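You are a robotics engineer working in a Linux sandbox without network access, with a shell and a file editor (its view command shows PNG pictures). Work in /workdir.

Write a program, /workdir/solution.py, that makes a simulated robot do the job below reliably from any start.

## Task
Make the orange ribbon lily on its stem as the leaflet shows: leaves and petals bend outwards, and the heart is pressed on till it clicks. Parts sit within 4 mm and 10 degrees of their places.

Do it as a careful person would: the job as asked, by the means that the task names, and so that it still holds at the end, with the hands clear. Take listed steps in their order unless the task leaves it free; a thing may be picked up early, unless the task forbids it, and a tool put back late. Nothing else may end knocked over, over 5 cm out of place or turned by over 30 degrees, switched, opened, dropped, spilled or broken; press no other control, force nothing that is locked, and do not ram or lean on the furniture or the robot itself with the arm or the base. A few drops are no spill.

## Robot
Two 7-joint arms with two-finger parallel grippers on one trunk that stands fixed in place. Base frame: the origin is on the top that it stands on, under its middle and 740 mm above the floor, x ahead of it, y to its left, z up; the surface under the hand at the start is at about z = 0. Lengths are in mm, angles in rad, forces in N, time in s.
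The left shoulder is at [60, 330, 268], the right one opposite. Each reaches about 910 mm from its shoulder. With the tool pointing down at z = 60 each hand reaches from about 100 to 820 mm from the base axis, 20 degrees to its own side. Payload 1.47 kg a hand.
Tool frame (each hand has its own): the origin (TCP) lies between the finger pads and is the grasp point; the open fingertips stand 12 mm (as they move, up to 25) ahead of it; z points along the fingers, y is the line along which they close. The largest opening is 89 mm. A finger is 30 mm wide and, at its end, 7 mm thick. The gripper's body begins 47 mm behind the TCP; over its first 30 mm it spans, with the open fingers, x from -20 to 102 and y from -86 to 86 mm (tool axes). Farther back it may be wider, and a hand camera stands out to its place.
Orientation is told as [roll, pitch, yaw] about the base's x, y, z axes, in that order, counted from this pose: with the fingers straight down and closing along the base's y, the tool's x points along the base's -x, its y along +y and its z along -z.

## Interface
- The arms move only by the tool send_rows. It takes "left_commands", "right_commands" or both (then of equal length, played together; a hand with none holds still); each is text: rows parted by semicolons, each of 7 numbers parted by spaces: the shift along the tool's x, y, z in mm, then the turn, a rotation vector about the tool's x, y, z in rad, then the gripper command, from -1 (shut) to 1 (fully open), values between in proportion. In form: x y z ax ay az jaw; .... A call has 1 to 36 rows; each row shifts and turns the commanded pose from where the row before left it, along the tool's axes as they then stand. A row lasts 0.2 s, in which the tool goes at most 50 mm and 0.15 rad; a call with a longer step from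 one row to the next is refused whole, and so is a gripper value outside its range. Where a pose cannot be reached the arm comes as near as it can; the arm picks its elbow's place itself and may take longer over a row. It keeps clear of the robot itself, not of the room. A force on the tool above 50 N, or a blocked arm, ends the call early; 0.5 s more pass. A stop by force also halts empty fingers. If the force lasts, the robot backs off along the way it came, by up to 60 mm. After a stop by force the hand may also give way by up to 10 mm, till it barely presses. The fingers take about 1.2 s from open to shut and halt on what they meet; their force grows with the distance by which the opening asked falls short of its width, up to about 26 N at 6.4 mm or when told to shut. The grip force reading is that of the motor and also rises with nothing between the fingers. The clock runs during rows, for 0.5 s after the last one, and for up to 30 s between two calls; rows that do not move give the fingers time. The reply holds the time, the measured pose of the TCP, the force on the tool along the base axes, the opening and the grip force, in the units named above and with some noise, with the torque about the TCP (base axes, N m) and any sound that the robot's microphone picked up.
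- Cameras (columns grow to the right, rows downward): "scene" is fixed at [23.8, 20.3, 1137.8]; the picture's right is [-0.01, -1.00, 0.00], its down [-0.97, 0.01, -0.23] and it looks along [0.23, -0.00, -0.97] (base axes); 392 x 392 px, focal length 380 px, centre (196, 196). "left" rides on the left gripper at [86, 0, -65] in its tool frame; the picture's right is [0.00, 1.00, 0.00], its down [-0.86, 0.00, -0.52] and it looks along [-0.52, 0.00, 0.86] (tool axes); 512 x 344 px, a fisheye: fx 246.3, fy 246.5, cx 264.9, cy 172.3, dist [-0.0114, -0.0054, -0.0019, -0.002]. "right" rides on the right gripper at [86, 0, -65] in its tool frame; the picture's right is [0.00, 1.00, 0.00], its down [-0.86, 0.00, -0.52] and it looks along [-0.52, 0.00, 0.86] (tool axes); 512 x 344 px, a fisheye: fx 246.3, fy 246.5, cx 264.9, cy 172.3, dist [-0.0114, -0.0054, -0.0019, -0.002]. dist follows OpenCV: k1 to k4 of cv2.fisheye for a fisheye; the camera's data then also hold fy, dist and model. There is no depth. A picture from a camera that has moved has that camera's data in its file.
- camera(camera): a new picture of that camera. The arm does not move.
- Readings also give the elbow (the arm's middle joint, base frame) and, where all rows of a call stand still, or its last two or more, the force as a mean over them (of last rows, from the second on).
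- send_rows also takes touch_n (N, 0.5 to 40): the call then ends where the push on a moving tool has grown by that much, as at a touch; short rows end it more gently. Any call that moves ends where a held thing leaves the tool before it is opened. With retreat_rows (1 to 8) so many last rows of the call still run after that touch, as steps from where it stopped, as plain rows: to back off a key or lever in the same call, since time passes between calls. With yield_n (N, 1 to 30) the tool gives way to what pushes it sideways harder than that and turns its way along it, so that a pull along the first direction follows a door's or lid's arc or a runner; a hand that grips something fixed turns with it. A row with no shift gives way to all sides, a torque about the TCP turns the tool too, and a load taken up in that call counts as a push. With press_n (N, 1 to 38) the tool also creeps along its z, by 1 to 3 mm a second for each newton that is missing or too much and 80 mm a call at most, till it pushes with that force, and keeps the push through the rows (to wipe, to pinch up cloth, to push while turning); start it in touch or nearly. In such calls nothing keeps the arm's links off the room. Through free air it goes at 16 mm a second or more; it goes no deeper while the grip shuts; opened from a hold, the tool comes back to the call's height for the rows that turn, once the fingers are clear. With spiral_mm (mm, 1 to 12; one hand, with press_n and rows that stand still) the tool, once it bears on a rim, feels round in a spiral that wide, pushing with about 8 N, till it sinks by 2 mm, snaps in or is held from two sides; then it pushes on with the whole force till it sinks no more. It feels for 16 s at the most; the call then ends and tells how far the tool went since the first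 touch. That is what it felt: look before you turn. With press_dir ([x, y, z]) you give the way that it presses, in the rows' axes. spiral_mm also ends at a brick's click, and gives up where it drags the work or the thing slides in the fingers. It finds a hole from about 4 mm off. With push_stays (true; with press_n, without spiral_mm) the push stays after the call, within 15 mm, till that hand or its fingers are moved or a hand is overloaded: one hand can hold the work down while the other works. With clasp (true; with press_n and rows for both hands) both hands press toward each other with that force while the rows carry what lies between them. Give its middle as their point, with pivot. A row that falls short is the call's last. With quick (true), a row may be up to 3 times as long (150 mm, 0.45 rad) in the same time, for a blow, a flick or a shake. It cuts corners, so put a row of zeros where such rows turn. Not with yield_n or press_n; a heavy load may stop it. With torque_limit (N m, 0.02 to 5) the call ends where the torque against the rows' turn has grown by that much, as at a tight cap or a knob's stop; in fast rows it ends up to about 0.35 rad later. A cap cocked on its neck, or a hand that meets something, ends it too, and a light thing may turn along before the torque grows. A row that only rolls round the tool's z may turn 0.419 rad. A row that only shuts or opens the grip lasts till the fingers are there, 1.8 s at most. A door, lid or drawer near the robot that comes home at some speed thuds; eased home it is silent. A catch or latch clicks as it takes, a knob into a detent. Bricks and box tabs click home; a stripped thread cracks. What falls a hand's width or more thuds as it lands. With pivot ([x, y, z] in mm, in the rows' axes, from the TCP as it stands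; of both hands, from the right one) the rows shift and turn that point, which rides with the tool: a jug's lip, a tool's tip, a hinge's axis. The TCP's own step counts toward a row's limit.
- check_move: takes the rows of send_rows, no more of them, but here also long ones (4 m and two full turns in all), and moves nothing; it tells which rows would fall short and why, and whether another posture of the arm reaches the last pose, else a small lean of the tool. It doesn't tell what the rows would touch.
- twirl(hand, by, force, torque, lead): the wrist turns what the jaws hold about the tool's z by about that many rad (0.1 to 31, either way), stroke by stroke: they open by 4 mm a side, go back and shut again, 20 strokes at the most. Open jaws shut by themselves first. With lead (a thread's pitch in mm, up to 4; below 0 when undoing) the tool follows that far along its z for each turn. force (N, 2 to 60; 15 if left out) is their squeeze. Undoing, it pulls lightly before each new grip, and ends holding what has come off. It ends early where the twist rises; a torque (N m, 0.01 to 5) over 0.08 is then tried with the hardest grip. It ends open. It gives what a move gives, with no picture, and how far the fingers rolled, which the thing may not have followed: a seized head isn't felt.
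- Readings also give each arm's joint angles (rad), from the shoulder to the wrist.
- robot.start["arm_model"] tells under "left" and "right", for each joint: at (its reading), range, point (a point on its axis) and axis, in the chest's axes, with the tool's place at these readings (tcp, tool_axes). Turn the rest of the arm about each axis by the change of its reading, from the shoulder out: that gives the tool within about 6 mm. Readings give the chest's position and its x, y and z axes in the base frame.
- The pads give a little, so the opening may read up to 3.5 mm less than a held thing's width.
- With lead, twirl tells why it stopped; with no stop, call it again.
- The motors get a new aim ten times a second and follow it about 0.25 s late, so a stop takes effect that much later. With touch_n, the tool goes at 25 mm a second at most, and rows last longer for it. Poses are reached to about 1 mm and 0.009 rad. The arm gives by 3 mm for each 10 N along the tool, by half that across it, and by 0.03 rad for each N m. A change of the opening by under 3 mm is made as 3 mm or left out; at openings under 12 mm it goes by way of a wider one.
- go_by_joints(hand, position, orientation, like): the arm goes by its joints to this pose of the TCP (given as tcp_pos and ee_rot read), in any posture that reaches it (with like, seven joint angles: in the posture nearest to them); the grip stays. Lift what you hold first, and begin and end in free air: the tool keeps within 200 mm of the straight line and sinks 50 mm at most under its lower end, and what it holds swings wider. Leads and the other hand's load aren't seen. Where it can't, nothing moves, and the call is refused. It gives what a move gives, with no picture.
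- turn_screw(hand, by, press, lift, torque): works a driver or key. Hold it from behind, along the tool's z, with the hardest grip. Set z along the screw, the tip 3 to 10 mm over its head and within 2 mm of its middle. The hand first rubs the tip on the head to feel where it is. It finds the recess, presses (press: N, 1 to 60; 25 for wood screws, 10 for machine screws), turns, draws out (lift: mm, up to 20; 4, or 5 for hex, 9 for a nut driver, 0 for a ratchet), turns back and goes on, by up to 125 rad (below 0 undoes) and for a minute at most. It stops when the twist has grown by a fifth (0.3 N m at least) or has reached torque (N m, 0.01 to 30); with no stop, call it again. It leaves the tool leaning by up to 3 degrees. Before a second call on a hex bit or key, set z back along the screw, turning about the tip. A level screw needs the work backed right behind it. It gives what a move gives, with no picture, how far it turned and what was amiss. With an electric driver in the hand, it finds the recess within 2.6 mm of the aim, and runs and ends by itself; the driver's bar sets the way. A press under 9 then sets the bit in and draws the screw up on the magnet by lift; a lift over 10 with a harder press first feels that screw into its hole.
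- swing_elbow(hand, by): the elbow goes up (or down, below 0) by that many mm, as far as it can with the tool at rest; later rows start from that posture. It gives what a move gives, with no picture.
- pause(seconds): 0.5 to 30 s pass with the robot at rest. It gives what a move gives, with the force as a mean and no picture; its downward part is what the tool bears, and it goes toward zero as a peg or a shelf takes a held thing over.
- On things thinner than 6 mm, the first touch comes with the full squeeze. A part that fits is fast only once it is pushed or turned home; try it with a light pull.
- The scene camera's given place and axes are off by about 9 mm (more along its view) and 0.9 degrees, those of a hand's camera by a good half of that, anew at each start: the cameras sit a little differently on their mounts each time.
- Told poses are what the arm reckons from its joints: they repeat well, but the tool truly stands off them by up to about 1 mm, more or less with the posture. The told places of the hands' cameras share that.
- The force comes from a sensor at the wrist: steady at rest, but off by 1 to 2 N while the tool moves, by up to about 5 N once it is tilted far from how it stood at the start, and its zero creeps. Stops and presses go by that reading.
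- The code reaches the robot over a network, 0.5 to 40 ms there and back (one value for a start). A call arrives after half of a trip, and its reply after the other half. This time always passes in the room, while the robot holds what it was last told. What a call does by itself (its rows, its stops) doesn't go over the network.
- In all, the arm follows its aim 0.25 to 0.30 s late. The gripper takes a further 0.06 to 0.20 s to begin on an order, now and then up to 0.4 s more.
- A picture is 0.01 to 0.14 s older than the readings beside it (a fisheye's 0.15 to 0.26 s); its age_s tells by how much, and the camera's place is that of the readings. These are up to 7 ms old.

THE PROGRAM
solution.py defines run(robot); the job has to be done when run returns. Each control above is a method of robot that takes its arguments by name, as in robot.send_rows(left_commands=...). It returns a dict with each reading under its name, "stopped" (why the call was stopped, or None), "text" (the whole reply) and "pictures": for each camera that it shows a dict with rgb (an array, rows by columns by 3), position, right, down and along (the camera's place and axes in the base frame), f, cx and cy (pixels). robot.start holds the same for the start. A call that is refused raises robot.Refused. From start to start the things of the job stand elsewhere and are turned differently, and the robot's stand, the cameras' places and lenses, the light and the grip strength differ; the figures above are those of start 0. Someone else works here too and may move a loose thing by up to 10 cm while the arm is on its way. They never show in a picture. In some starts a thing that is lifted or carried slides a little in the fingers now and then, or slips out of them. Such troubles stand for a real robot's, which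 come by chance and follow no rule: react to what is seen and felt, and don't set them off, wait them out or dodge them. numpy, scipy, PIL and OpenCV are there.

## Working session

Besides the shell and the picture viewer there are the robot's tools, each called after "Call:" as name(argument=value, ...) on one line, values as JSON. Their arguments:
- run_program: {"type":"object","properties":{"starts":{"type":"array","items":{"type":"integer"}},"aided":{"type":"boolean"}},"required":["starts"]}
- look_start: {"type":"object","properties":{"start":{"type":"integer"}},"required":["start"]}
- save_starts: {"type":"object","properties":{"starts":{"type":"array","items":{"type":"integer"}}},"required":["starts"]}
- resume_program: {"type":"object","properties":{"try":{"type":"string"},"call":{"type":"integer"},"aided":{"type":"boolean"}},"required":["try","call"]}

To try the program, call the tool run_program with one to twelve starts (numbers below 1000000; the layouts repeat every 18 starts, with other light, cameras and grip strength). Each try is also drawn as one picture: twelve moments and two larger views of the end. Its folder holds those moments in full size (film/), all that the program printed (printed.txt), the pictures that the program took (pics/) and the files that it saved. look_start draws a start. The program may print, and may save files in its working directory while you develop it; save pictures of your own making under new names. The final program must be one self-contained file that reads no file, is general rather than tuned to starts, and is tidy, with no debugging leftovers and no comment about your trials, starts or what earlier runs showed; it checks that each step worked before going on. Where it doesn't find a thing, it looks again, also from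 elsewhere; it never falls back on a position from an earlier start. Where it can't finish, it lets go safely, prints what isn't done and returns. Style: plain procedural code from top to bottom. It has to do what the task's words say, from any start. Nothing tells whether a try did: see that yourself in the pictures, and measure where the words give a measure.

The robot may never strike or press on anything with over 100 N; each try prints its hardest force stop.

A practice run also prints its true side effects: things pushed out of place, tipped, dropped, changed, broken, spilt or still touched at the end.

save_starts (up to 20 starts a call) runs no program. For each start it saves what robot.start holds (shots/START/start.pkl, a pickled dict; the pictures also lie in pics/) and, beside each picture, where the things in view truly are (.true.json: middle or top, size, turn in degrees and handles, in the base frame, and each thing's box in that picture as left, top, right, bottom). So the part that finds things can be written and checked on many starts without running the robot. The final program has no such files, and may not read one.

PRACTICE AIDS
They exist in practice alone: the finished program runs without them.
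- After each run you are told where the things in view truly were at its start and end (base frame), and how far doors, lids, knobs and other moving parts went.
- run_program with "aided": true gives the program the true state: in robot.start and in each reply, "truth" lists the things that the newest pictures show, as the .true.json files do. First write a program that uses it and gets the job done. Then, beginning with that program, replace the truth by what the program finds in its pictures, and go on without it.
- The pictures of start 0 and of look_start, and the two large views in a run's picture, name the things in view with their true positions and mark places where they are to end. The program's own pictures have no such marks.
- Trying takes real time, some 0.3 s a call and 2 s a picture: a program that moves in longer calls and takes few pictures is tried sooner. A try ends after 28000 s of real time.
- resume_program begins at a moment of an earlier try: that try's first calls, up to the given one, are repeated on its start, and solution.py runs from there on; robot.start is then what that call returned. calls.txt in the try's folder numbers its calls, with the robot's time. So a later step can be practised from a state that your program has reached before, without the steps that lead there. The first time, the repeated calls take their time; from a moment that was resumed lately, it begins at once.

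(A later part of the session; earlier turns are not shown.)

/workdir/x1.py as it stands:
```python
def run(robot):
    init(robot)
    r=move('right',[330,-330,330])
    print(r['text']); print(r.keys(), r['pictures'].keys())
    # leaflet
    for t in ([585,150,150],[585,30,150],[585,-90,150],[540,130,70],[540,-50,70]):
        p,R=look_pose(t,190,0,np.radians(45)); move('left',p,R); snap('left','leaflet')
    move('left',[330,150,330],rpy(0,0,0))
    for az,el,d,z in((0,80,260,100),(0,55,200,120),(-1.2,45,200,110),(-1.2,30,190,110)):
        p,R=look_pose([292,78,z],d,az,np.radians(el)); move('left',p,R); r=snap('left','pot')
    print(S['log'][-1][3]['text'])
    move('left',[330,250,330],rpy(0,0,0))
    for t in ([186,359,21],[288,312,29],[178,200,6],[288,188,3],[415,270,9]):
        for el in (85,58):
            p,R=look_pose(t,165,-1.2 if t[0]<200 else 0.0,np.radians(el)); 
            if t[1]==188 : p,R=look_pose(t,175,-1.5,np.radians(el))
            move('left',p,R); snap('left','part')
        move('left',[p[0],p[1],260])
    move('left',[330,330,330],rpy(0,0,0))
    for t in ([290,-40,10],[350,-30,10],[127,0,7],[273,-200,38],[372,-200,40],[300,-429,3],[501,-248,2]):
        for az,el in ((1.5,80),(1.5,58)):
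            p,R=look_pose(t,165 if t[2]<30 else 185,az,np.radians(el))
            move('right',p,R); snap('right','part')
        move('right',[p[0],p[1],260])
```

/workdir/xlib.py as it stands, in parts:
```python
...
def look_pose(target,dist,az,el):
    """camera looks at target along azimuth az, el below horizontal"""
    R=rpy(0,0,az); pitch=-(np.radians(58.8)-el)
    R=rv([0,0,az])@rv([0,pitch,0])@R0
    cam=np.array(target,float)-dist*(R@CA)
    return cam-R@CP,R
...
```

```bash
cd /workdir; python3 - <<'E'
s=open('x1.py').read()
s=s.replace("p,R=look_pose(t,175,-1.5,np.radians(el))","p,R=look_pose([288,210,3],175,0,np.radians(el))")
s=s.replace("((1.5,80),(1.5,58))","((1.5,66),(1.5,48))")
open('x1.py','w').write(s)
E
cat xlib.py x1.py > solution.py
```

```text
(no output)
```

Call:
run_program(starts=[0], aided=true)

```text
start 0: the program ran to its end; ended at 74 s after 82 calls; force stops 0; side effects: none; picture: runs/003_start0/film.png
truly, at the start (base frame, mm): flower pot middle [292.0, 78.0, 86.0], turned -78.0 degrees; long satin leaf middle [501.0, -248.0, 2.0], turned -56.0 degrees; long satin leaf middle [377.0, -171.0, 41.0], turned 0.0 degrees; short satin leaf middle [367.0, -229.0, 25.0], turned 0.0 degrees; short satin leaf middle [300.0, -429.0, 3.0], turned 147.0 degrees; large petal ring middle [186.0, 359.0, 21.0], turned 92.0 degrees; wide satin petal middle [357.0, 496.0, 1.0], turned -154.0 degrees; wide satin petal middle [288.0, 312.0, 29.0], turned 9.0 degrees; wide satin petal middle [415.0, 270.0, 9.0], turned -157.0 degrees; wide satin petal middle [178.0, 200.0, 6.0], turned -54.0 degrees; wide satin petal middle [288.0, 188.0, 3.0], turned 157.0 degrees; wide satin petal middle [140.0, 474.0, 1.0],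 turned -160.0 degrees; small petal ring middle [127.0, 0.0, 7.0], turned 14.0 degrees; upright satin petal middle [82.0, -98.0, 2.0], turned -52.0 degrees; upright satin petal middle [273.0, -171.0, 38.0], turned 0.0 degrees; upright satin petal middle [273.0, -229.0, 38.0], turned 0.0 degrees
truly, at the end (base frame, mm): flower pot middle [292.0, 78.0, 86.0], turned -78.0 degrees; long satin leaf middle [501.0, -248.0, 2.0], turned -56.0 degrees; long satin leaf middle [377.0, -171.0, 41.0], turned 0.0 degrees; short satin leaf middle [367.0, -229.0, 25.0], turned 0.0 degrees; short satin leaf middle [300.0, -429.0, 3.0], turned 147.0 degrees; large petal ring middle [186.0, 359.0, 21.0], turned 92.0 degrees; wide satin petal middle [357.0, 496.0, 1.0], turned -154.0 degrees; wide satin petal middle [288.0, 312.0, 29.0], turned 9.0 degrees; wide satin petal middle [415.0, 270.0, 9.0], turned -157.0 degrees; wide satin petal middle [178.0, 200.0, 6.0], turned -54.0 degrees; wide satin petal middle [288.0, 188.0, 3.0], turned 157.0 degrees; wide satin petal middle [140.0, 474.0, 1.0], turned -160.0 degrees; small petal ring middle [127.0, 0.0, 7.0], turned 14.0 degrees; upright satin petal middle [82.0, -98.0, 2.0], turned -52.0 degrees; upright satin petal middle [273.0, -171.0, 38.0], turned 0.0 degrees; upright satin petal middle [273.0, -229.0, 38.0], turned 0.0 degrees
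n 88.9 t 46.1
move left [330 330 330] err [0.2 0.3 1.2] [-0.004 -0.     0.002] F [-1.2, 0.5, 0.0] open 88.9 t 47.3
move right [290.7 -30.   85.5] err [-0.2  0.5  0.9] [-0.005 -0.002  0.001] F [0.2, 0.4, 0.7] open 88.9 t 50.0
move right [289.  -53.7  84.9] err [ 0.6 -0.9 -0.6] [ 0.006  0.002 -0.002] F [0.2, -0.3, -0.1] open 88.9 t 51.2
move right [289.  -53.7 260. ] err [-0.2  0.8  0.4] [ 0.001 -0.002 -0.   ] F [0.0, -0.3, -0.1] open 88.9 t 52.6
move right [350.7 -20.   85.5] err [-0.  -0.8 -0.3] [-0.007  0.007 -0.002] F [0.2, 0.4, 0.2] open 88.9 t 54.1
move right [349.  -43.7  84.9] err [ 0.3  0.7 -0.5] [ 0.008 -0.007  0.002] F [0.0, -0.2, -0.1] open 88.9 t 55.3
move right [349.  -43.7 260. ] err [ 0.3 -0.1  0. ] [-0.003  0.002 -0.002] F [-0.1, 0.0, -0.3] open 88.9 t 56.8
move right [127.7  10.   82.5] err [-0.1 -0.4 -0.4] [ 0.002  0.002 -0.001] F [0.8, 0.6, 0.5] open 88.9 t 59.0
move right [126.  -13.7  81.9] err [-0.2 -0.1  1.1] [-0.001 -0.005  0.004] F [0.1, 0.1, -0.1] open 88.9 t 60.1
move right [126.  -13.7 260. ] err [0.2 0.1 0. ] [0.002 0.002 0.   ] F [0.1, -0.1, 0.1] open 88.9 t 61.5
move right [ 273.1 -198.1  131.7] err [-0.1 -0.7 -0.7] [ 0.002  0.007 -0.002] F [0.1, 0.1, 0.2] open 88.9 t 63.2
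move right [ 271.1 -227.1  127.8] err [ 0.5 14.4  2.9] [-0.144  0.006 -0.001] F [-0.1, 0.4, 0.2] open 88.9 t 64.2
move right [ 271.1 -227.1  260. ] err [ 0.4  1.4 -0.1] [-0.002 -0.001  0.002] F [0.3, 0.3, -0.3] open 88.9 t 65.4
move right [ 372.1 -198.1  133.7] err [-13.6  -3.6  15.6] [ 0.018  0.004 -0.009] F [0.0, 0.3, 0.3] open 88.9 t 66.8
move right [ 370.1 -227.1  129.8] err [-11.7  24.7  19.7] [-0.296  0.024 -0.009] F [0.0, 0.3, 0.3] open 88.9 t 67.5
move right [ 370.1 -227.1  260. ] err [-0.2 -0.2  0.6] [0.    0.    0.001] F [0.2, 0.4, 0.2] open 88.9 t 68.7
move right [ 300.7 -419.    78.5] err [ 50.2 142.  133.9] [ 0.018  0.001 -0.009] F [0.1, 0.5, 0.4] open 88.9 t 69.7
move right [ 299.  -442.7   77.9] err [ 51.2 164.6 134.5] [-0.299  0.026 -0.009] F [0.3, 0.4, 0.4] open 88.9 t 70.4
move right [ 299.  -442.7  260. ] err [ 43.1 144.3 -40.3] [ 0.     0.001 -0.008] F [0.0, 0.1, 0.3] open 88.9 t 71.2
move right [ 501.7 -238.    77.5] err [-157.8  -58.3  140.9] [ 0.013  0.004 -0.018] F [-0.1, 0.3, 0.2] open 88.9 t 72.0
move right [ 500.  -261.7   76.9] err [-156.2  -34.6  141.5] [-0.3    0.029 -0.017] F [0.2, 0.2, -0.1] open 88.9 t 72.7
move right [ 500.  -261.7  260. ] err [-137.7  -28.2  -35.2] [-0.007  0.001 -0.008] F [-0.1, 0.5, 0.1] open 88.9 t 73.5
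```

```bash
cd /workdir; ls runs/003_start0 runs/003_start0/pics | head -40; ls runs/003_start0/pics | wc -l; head -c 5000 runs/003_start0/printed.txt; head -20 runs/003_start0/calls.txt
```

```text
runs/003_start0:
calls.txt
film
film.png
log.pkl
pics
printed.txt
solution.py

runs/003_start0/pics:
000_left.json
000_left.png
000_right.json
000_right.png
000_scene.json
000_scene.png
003_left.json
003_left.png
005_left.json
005_left.png
008_left.json
008_left.png
010_left.json
010_left.png
012_left.json
012_left.png
016_left.json
016_left.png
018_left.json
018_left.png
020_left.json
020_left.png
023_left.json
023_left.png
027_left.json
027_left.png
029_left.json
029_left.png
033_left.json
033_left.png
72
move right [ 330 -330  330] err [-0.9 -0.1 -0.7] [ 0.003 -0.005  0.001] F [-0.1, 0.2, 0.2] open 88.9 t 1.6
time_s: 1.6
left_tcp_pos: [366.7, 137.4, 361.0]
left_ee_rot: [-0.002, 0.0, 0.002]
left_force: [0.1, 0.0, 0.0]
left_moment: [0.0, 0.02, 0.0]
left_opening: 88.9
left_gripper_force: 0.0
left_joint angles: [1.065, -0.426, -0.389, 2.037, -0.157, 1.501, -2.423]
left_elbow: [40.0, 407.0, 554.9]
right_tcp_pos: [329.1, -330.1, 329.3]
right_ee_rot: [0.005, -0.005, 0.004]
right_force: [-0.1, 0.2, 0.2]
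right_moment: [-0.04, -0.01, 0.0]
right_opening: 88.9
right_gripper_force: 0.0
right_joint angles: [1.075, -1.009, -0.613, 2.323, -0.513, 1.705, -2.506]
right_elbow: [-20.0, -542.1, 461.1]
right joints allow a turn about the tool's z of: [6.283, -1.571]
chest position: [-0.2, 0.1, 268.2]
chest axes: [[1.0, -0.0001, 0.0], [0.0001, 1.0, 0.0], [0.0, 0.0, 1.0]]
dict_keys(['stopped', 'text', 'time_s', 'left_tcp_pos', 'left_ee_rot', 'left_force', 'left_moment', 'left_opening', 'left_gripper_force', 'left_joint angles', 'left_elbow', 'right_tcp_pos', 'right_ee_rot', 'right_force', 'right_moment', 'right_opening', 'right_gripper_force', 'right_joint angles', 'right_elbow', "right joints allow a turn about the tool's z of", 'chest position', 'chest axes', 'truth', 'pictures']) dict_keys([])
move left [549.7 150.  241.7] err [-0.3  0.7 -0. ] [-0.002 -0.     0.002] F [-0.7, -0.2, 0.3] open 88.9 t 3.3
move left [549.7  30.  241.7] err [ 0.  -1.  -0.7] [ 0.007 -0.    -0.001] F [-0.7, 0.1, 0.0] open 88.9 t 4.5
move left [549.7 -90.  241.7] err [ 0.  -0.1  0.7] [-0.003  0.002  0.001] F [-0.6, 0.1, 0.5] open 88.9 t 5.6
move left [504.7 130.  161.7] err [ 0.2  0.2 -0.1] [-0.004 -0.    -0.003] F [-0.5, 0.2, 0.3] open 88.9 t 7.5
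move left [504.7 -50.  161.7] err [ 0.2 -0.1 -0.8] [ 0.004 -0.    -0.003] F [-0.7, 0.1, 0.2] open 88.9 t 9.1
move left [330 150 330] err [-0.6  0.  -0.8] [-0.002 -0.003  0.002] F [-0.7, 0.3, 0.1] open 88.9 t 11.0
move left [303.5  78.  264.4] err [-0.1  0.1  0.4] [ 0.007 -0.002 -0.003] F [-0.5, -0.1, 0.3] open 88.9 t 12.2
move left [267.4  78.  224.7] err [-0.1 -0.5  0.9] [-0.007  0.     0.007] F [-0.5, 0.0, 0.1] open 88.9 t 13.6
move left [276.6 117.5 208.8] err [-0.3  0.1 -0.4] [-0.003  0.002 -0.003] F [-0.9, 0.0, 0.4] open 88.9 t 15.9
move left [271.  131.9 189.5] err [-0.2 -0.   0.1] [-0.     0.005 -0.001] F [-1.2, -0.1, 0.1] open 88.9 t 16.9
taken
move left [330 250 330] err [-0.1  0.7 -0.8] [ 0.001 -0.005 -0.002] F [-0.5, -0.3, 0.3] open 88.9 t 20.3
move left [198.4 327.2  89.1] err [ 0.2 -1.9  3.9] [-0.003  0.001  0.018] F [-1.0, 0.0, 0.8] open 88.9 t 22.8
move left [185.8 359.5  97.1] err [ 12.4 -33.1  -3.4] [0.426 0.166 0.019] F [-0.9, -0.1, 0.6] open 88.9 t 24.4
move left [185.8 359.5 260. ] err [  5.8 -15.6 -78. ] [-0.006 -0.002  0.   ] F [-0.6, -0.1, 0.0] open 88.9 t 25.6
move left [322.1 312.   97.1] err [-0.4  0.8 -0.7] [ 0.006  0.004 -0.001] F [-0.9, -0.1, 0.5] open 88.9 t 27.9
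move left [287.5 312.  105.1] err [0.5 0.1 1. ] [ 0.    -0.004  0.002] F [-0.7, 0.1, 0.4] open 88.9 t 29.3
move left [287.5 312.  260. ] err [ 0.3 -0.4 -0.2] [-0.002 -0.    -0.   ] F [-0.3, -0.2, 0.5] open 88.9 t 30.6
move left [190.4 168.2  74.1] err [-0.1  0.7 -0.1] [0.005 0.005 0.002] F [-0.4, 0.3, 0.4] open 88.9 t 33.2
move left [177.8 200.5  82.1] err [-0.1  0.4 -0. ] [-0.01  -0.004 -0.005] F [-0.7, 0.0, -0.2] open 88.9 t 34.8
move left [177.8 200.5 260. ] err [ 0.1 -0.5 -0.1] [-0.001 -0.     0.   ] F [-0.5, -0.3, 0.2] open 88.9 t 36.1
move left [321.2 210.   81. ] err [-0.2  0.8 -0.2] [ 0.006  0.004 -0.   ] F [-0.6, -0.1, 0.4] open 88.9 t 38.7
move left [282.2 210.   87.6] err [-0.1 -0.1  0.1] [-0.003 -0.009  0.002] F [-1.2, -0.3, 0.1] open 88.9 t 40.1
move left [282.2 210.  260. ] err [ 0.6  0.1 -0.2] [-0.002  0.002 -0.002] F [-0.6, 0.3, 0.0] open 88.9 t 41.5
move left [449.1 270.   77.1] err [-0.8  0.9 -1.4] [ 0.     0.004 -0.002] F [-0.7, 0.0, 0.5] open 88.9 t 43.4
move left [414.5 270.   85.1] err [ 0.2 -0.8  1.4] [0.003 0.004 0.004] F [-0.9, -0.1, 0.5] open 88.9 t 44.7
move left [414.5 270.  260. ] err [-0.5  0.3 -0.1] [-0.001 -0.007 -0.001] F [-0.6, -0.3, 0.0] open 88.9 t 46.1
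move left [330 330 330] err [0.2 0.3 1.2] [-0.004 -0.     0.002] F [-1.2, 0.5, 0.0] open 88.9 t 47.3
move right [290.7 -30.   85.5] err [-0.2  0.5  0.9] [-0.005 -0.002  0.001] F [0.2, 0.4, 0.7] open 88.9 t 50.0
move right [289.  -53.7  84.9] err [ 0.6 -0.9 -0.6] [ 0.006  0.002 -0.002] F [0.2, -0.3, -0.1] open 88.9 t 51.2
move right [289.  -53.7 260. ] err [-0.2  0.8  0.4] [ 0.001 -0.002 -0.   ] F [0.0, -0.3, -0.1] open 88.9 t 52.6
move right [350.7 -20.   85.5] err [-0.  -0.8 -0.3] [-0.007  0.007 -0.002] F [0.2, 0.4, 0.2] open 88.9 t 54.1
move right [349.  -43.7  84.9] err [ 0.3  0.7 -0.5] [ 0.008 -0.007  0.002] F [0.0, -0.2, -0.1] open 88.9 t 55.3
move right [349.  -43.7 260. ] err [ 0.3 -0.1  0. ] [-0.003  0.002 -0.002] F [-0.1, 0.0, -0.3] open 88.9 t 56.8
move right [127.7  10.   82.5] err [-0.1 -0.4 -0.4] [ 0.002  0.002 -0.001] F [0.1 1.6 s send_rows
2 3.3 s send_rows
3 3.3 s camera
4 4.5 s send_rows
5 4.5 s camera
6 5.6 s send_rows
7 5.6 s camera
8 7.5 s send_rows
9 7.5 s camera
10 9.1 s send_rows
11 9.1 s camera
12 11.0 s send_rows
13 12.2 s send_rows
14 12.2 s camera
15 13.6 s send_rows
16 13.6 s camera
17 15.9 s send_rows
18 15.9 s camera
19 16.9 s send_rows
20 16.9 s camera
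```

View /workdir/runs/003_start0/film.png

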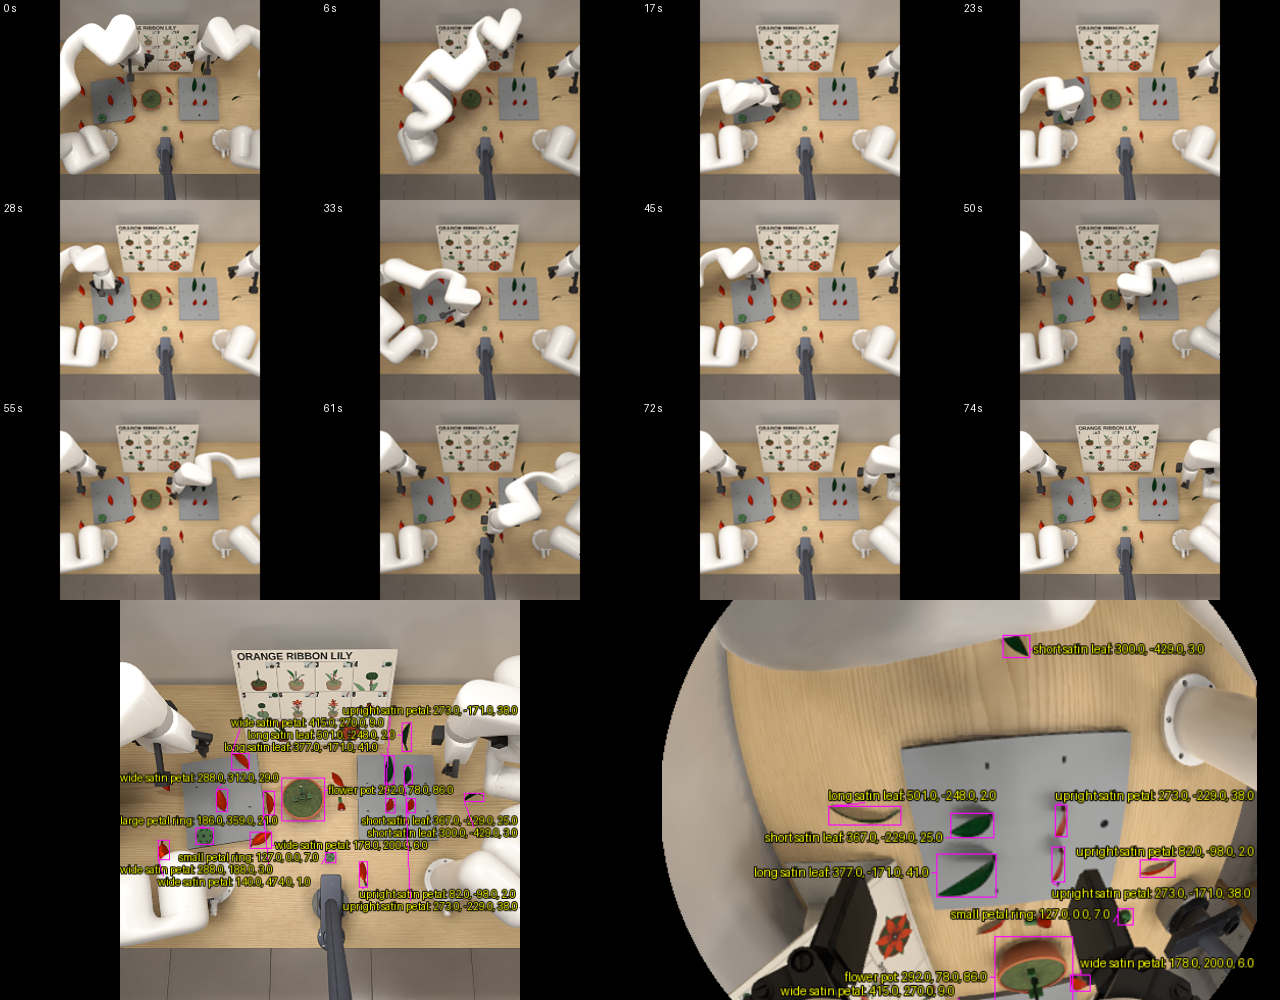

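```bash
cd /workdir; cat > mont.py <<'E'
import cv2,sys,numpy as np,glob
def mont(files,out,cols=2,scale=1.7,rot=True,crop=None):
    ims=[]
    for f in files:
        im=cv2.imread(f) if isinstance(f,str) else f
        if crop: im=im[crop[1]:crop[3],crop[0]:crop[2]]
        if rot: im=im[::-1,::-1]
        im=cv2.resize(im,None,fx=scale,fy=scale,interpolation=cv2.INTER_CUBIC)
        if isinstance(f,str): cv2.putText(im,f.split('/')[-1][:-4],(4,16),0,.55,(0,255,255),1)
        ims.append(im)
    while len(ims)%cols: ims.append(ims[0]*0)
    cv2.imwrite(out,np.vstack([np.hstack(ims[i:i+cols]) for i in range(0,len(ims),cols)]))
E
python3 - <<'E'
from mont import *
fs=sorted(glob.glob('runs/003_start0/pics/*.png'))[3:]
print([f[-13:] for f in fs])
mont(fs[0:2],'v/a.png',1,2.6)
mont(fs[2:5],'v/b.png',2,1.9)
mont(fs[5:9],'v/c.png',2,2.6,crop=(100,0,420,344))
E
```

```text
['/003_left.png', '/005_left.png', '/008_left.png', '/010_left.png', '/012_left.png', '/016_left.png', '/018_left.png', '/020_left.png', '/023_left.png', '/027_left.png', '/029_left.png', '/033_left.png', '/035_left.png', '/039_left.png', '/041_left.png', '/045_left.png', '/047_left.png', '/050_left.png', '/053_left.png', '058_right.png', '060_right.png', '063_right.png', '066_right.png', '069_right.png', '071_right.png', '075_right.png', '077_right.png', '081_right.png', '083_right.png', '086_right.png', '088_right.png', '092_right.png', '094_right.png']
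```

View /workdir/v/a.png

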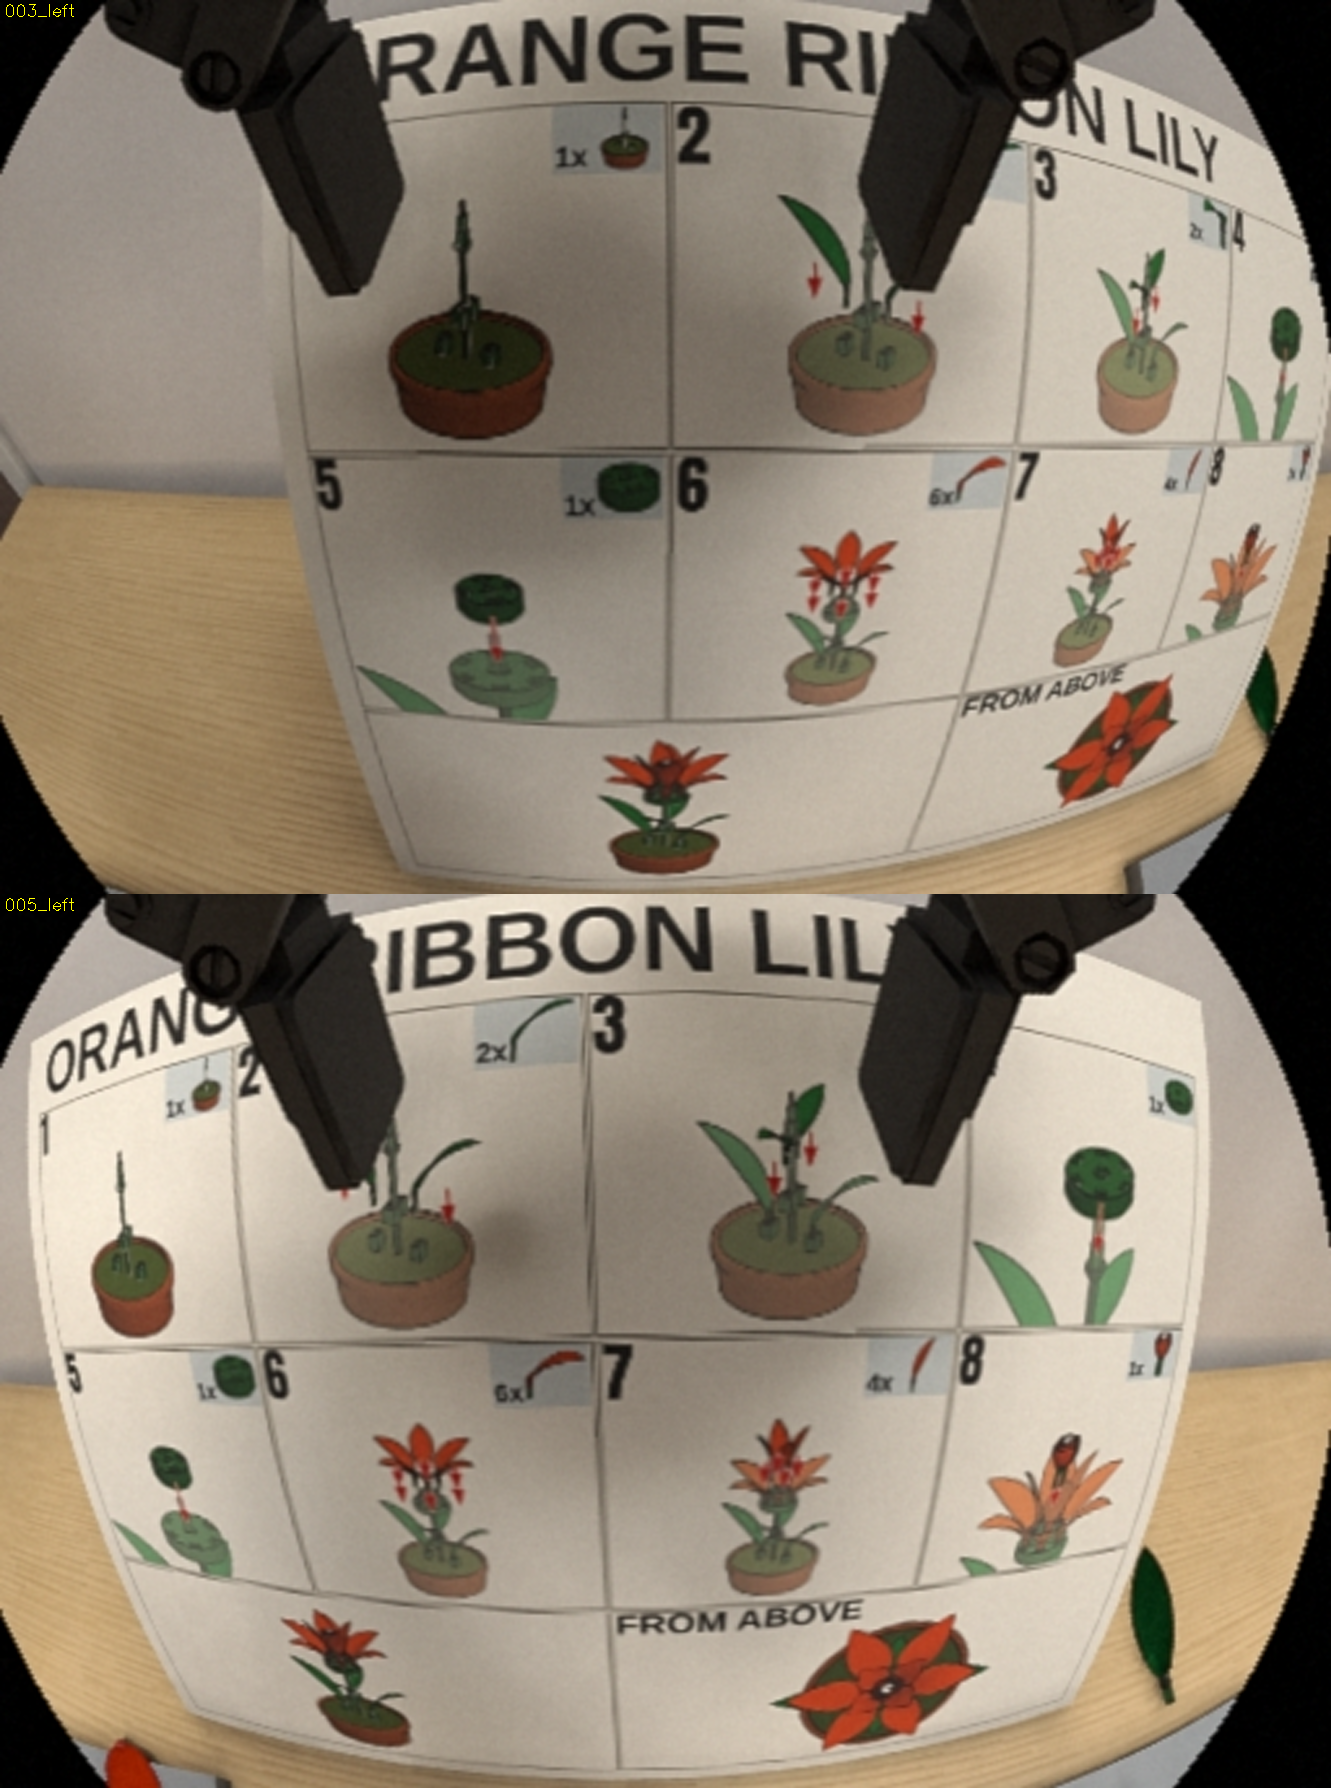

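View /workdir/v/b.png

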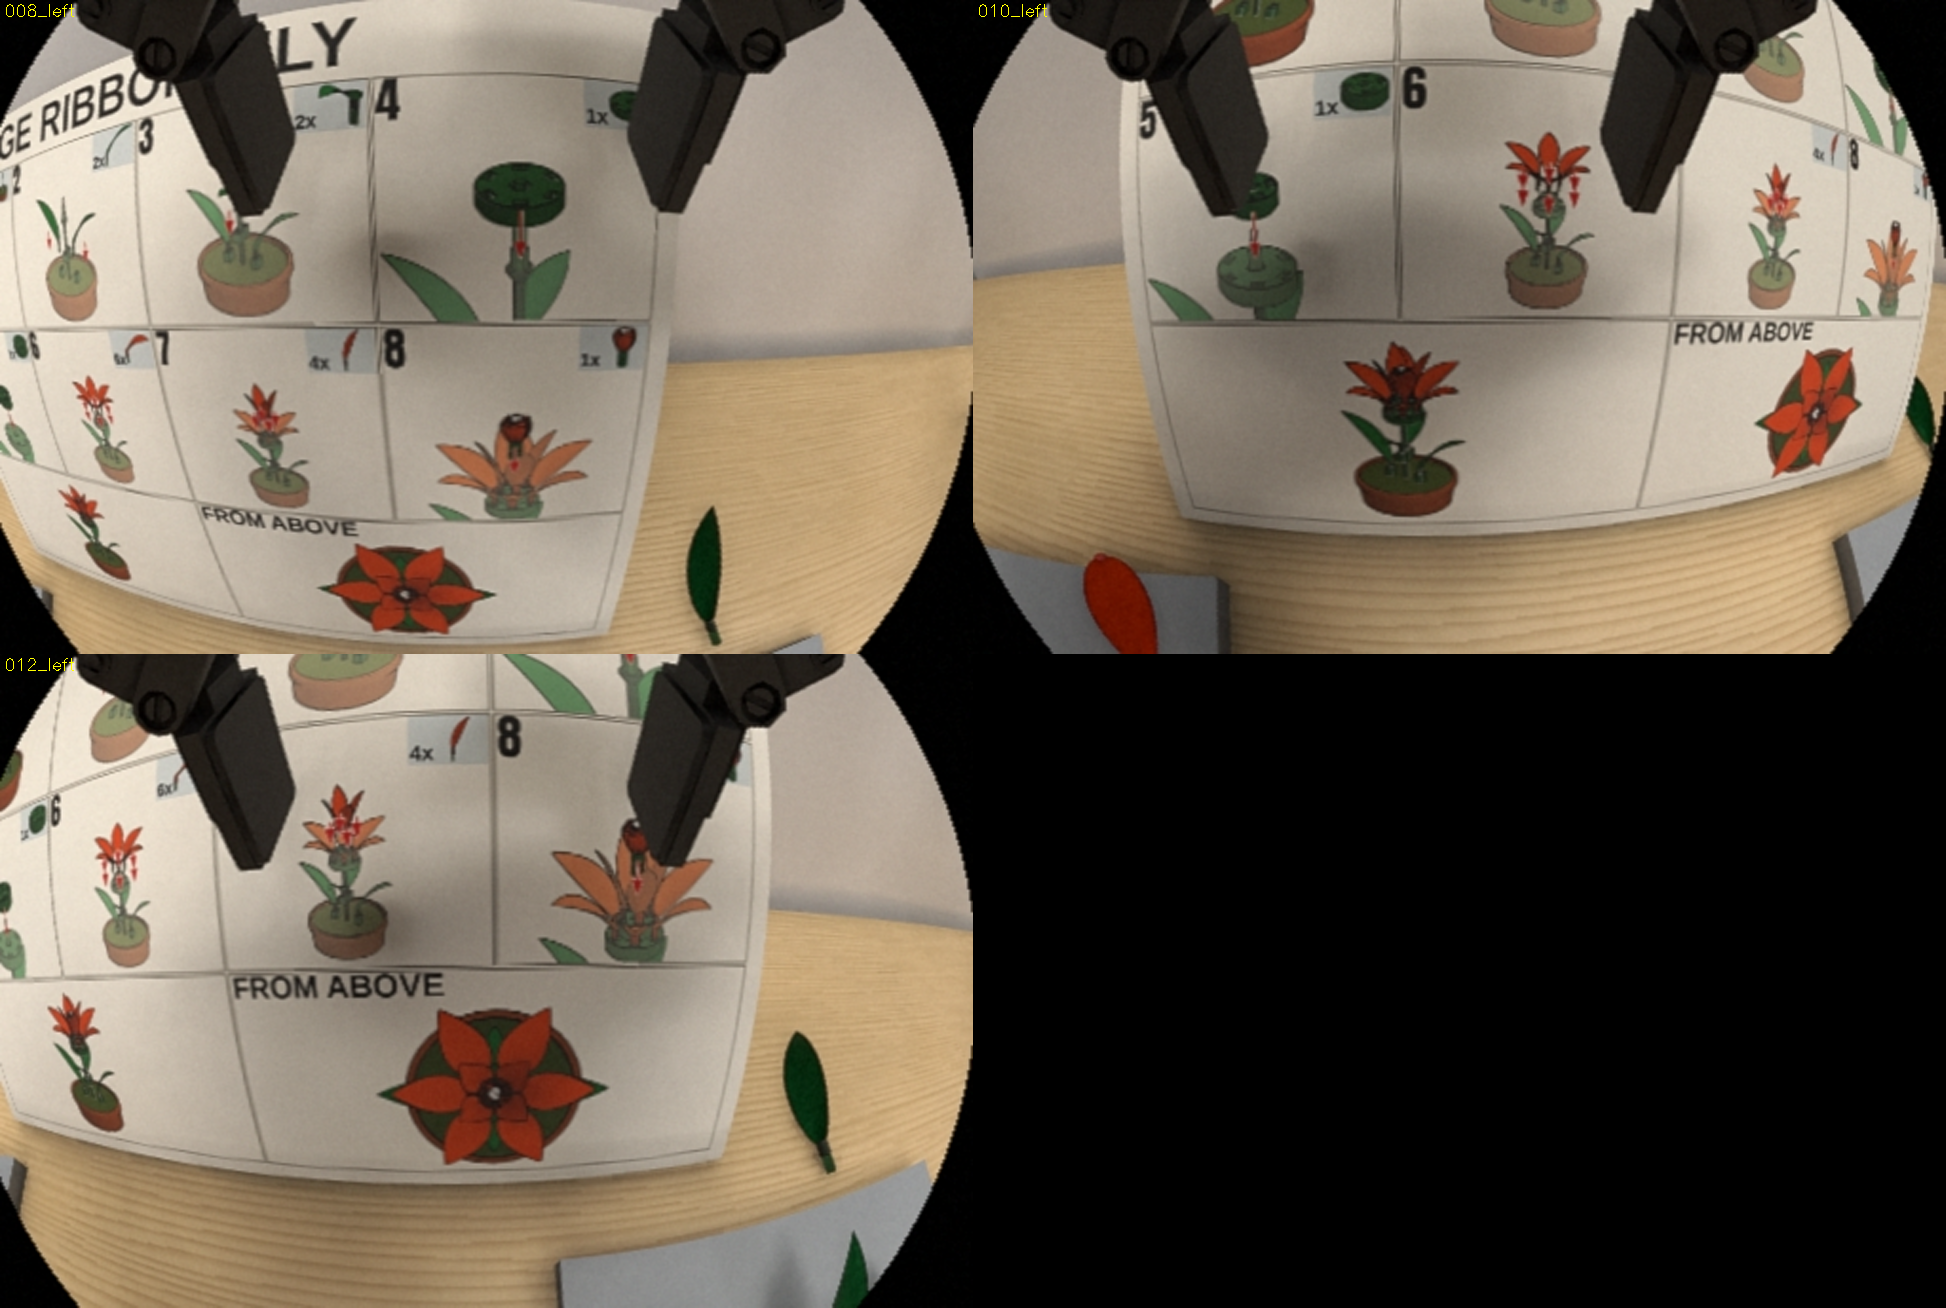

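View /workdir/v/c.png

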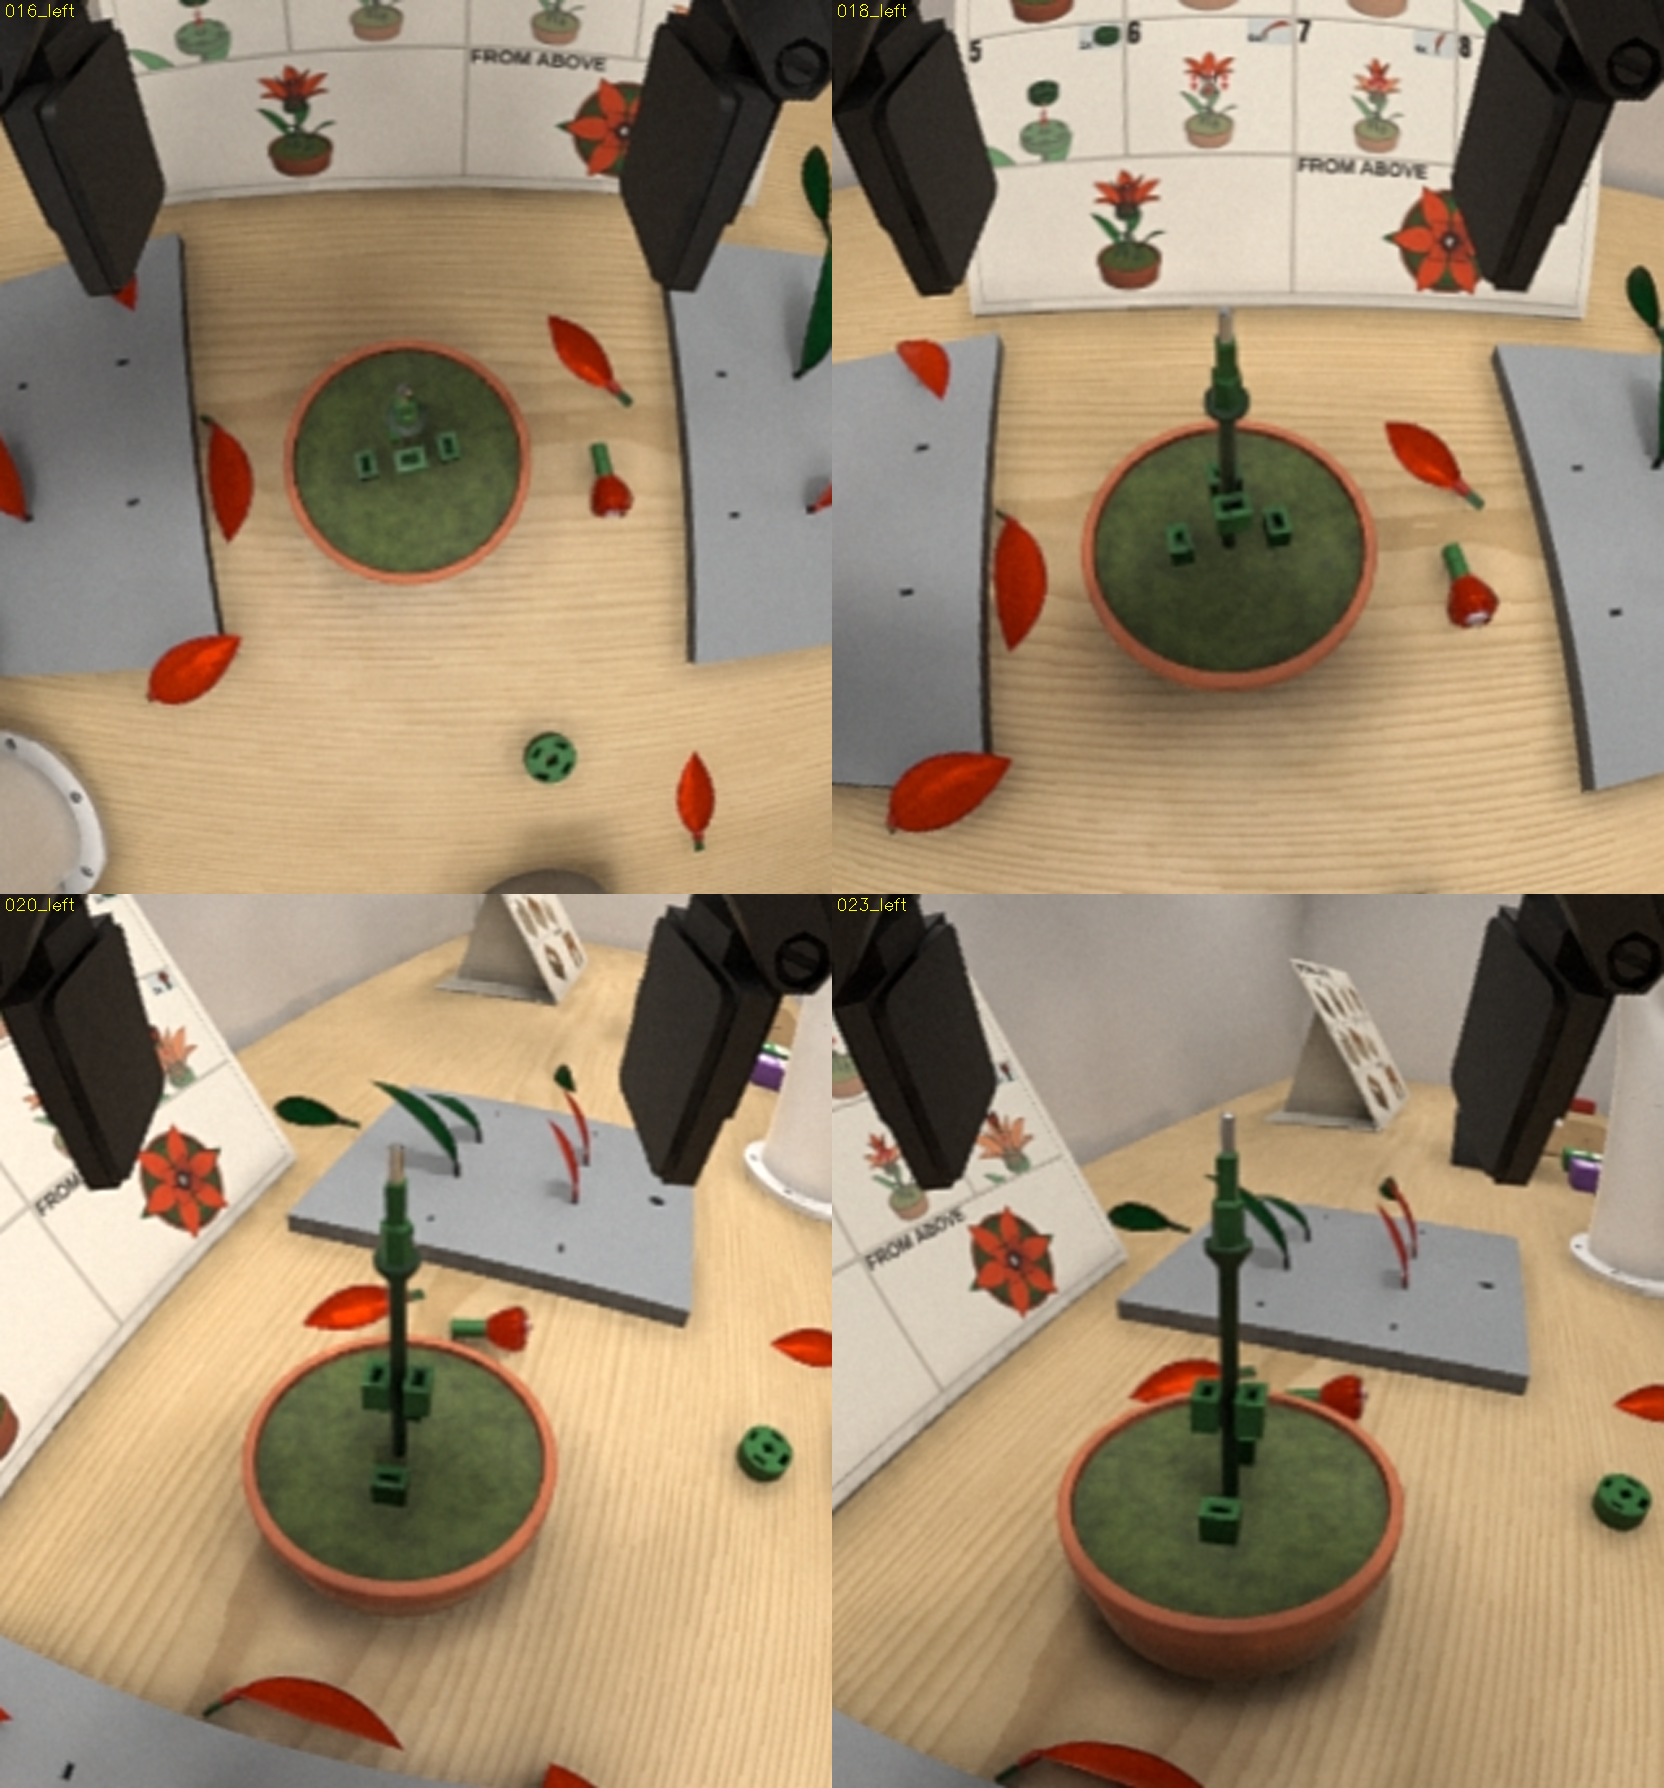

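```bash
cd /workdir; python3 - <<'E'
from mont import *
fs=sorted(glob.glob('runs/003_start0/pics/*.png'))[3:]
mont([fs[i] for i in (9,10,11,12,13,14,15,16,17)],'v/a.png',3,3,crop=(165,80,365,270))
mont([fs[i] for i in (19,20,21,22,23,24,25,26,28)],'v/b.png',3,3,crop=(165,80,365,270))
E
```

```text
(no output)
```

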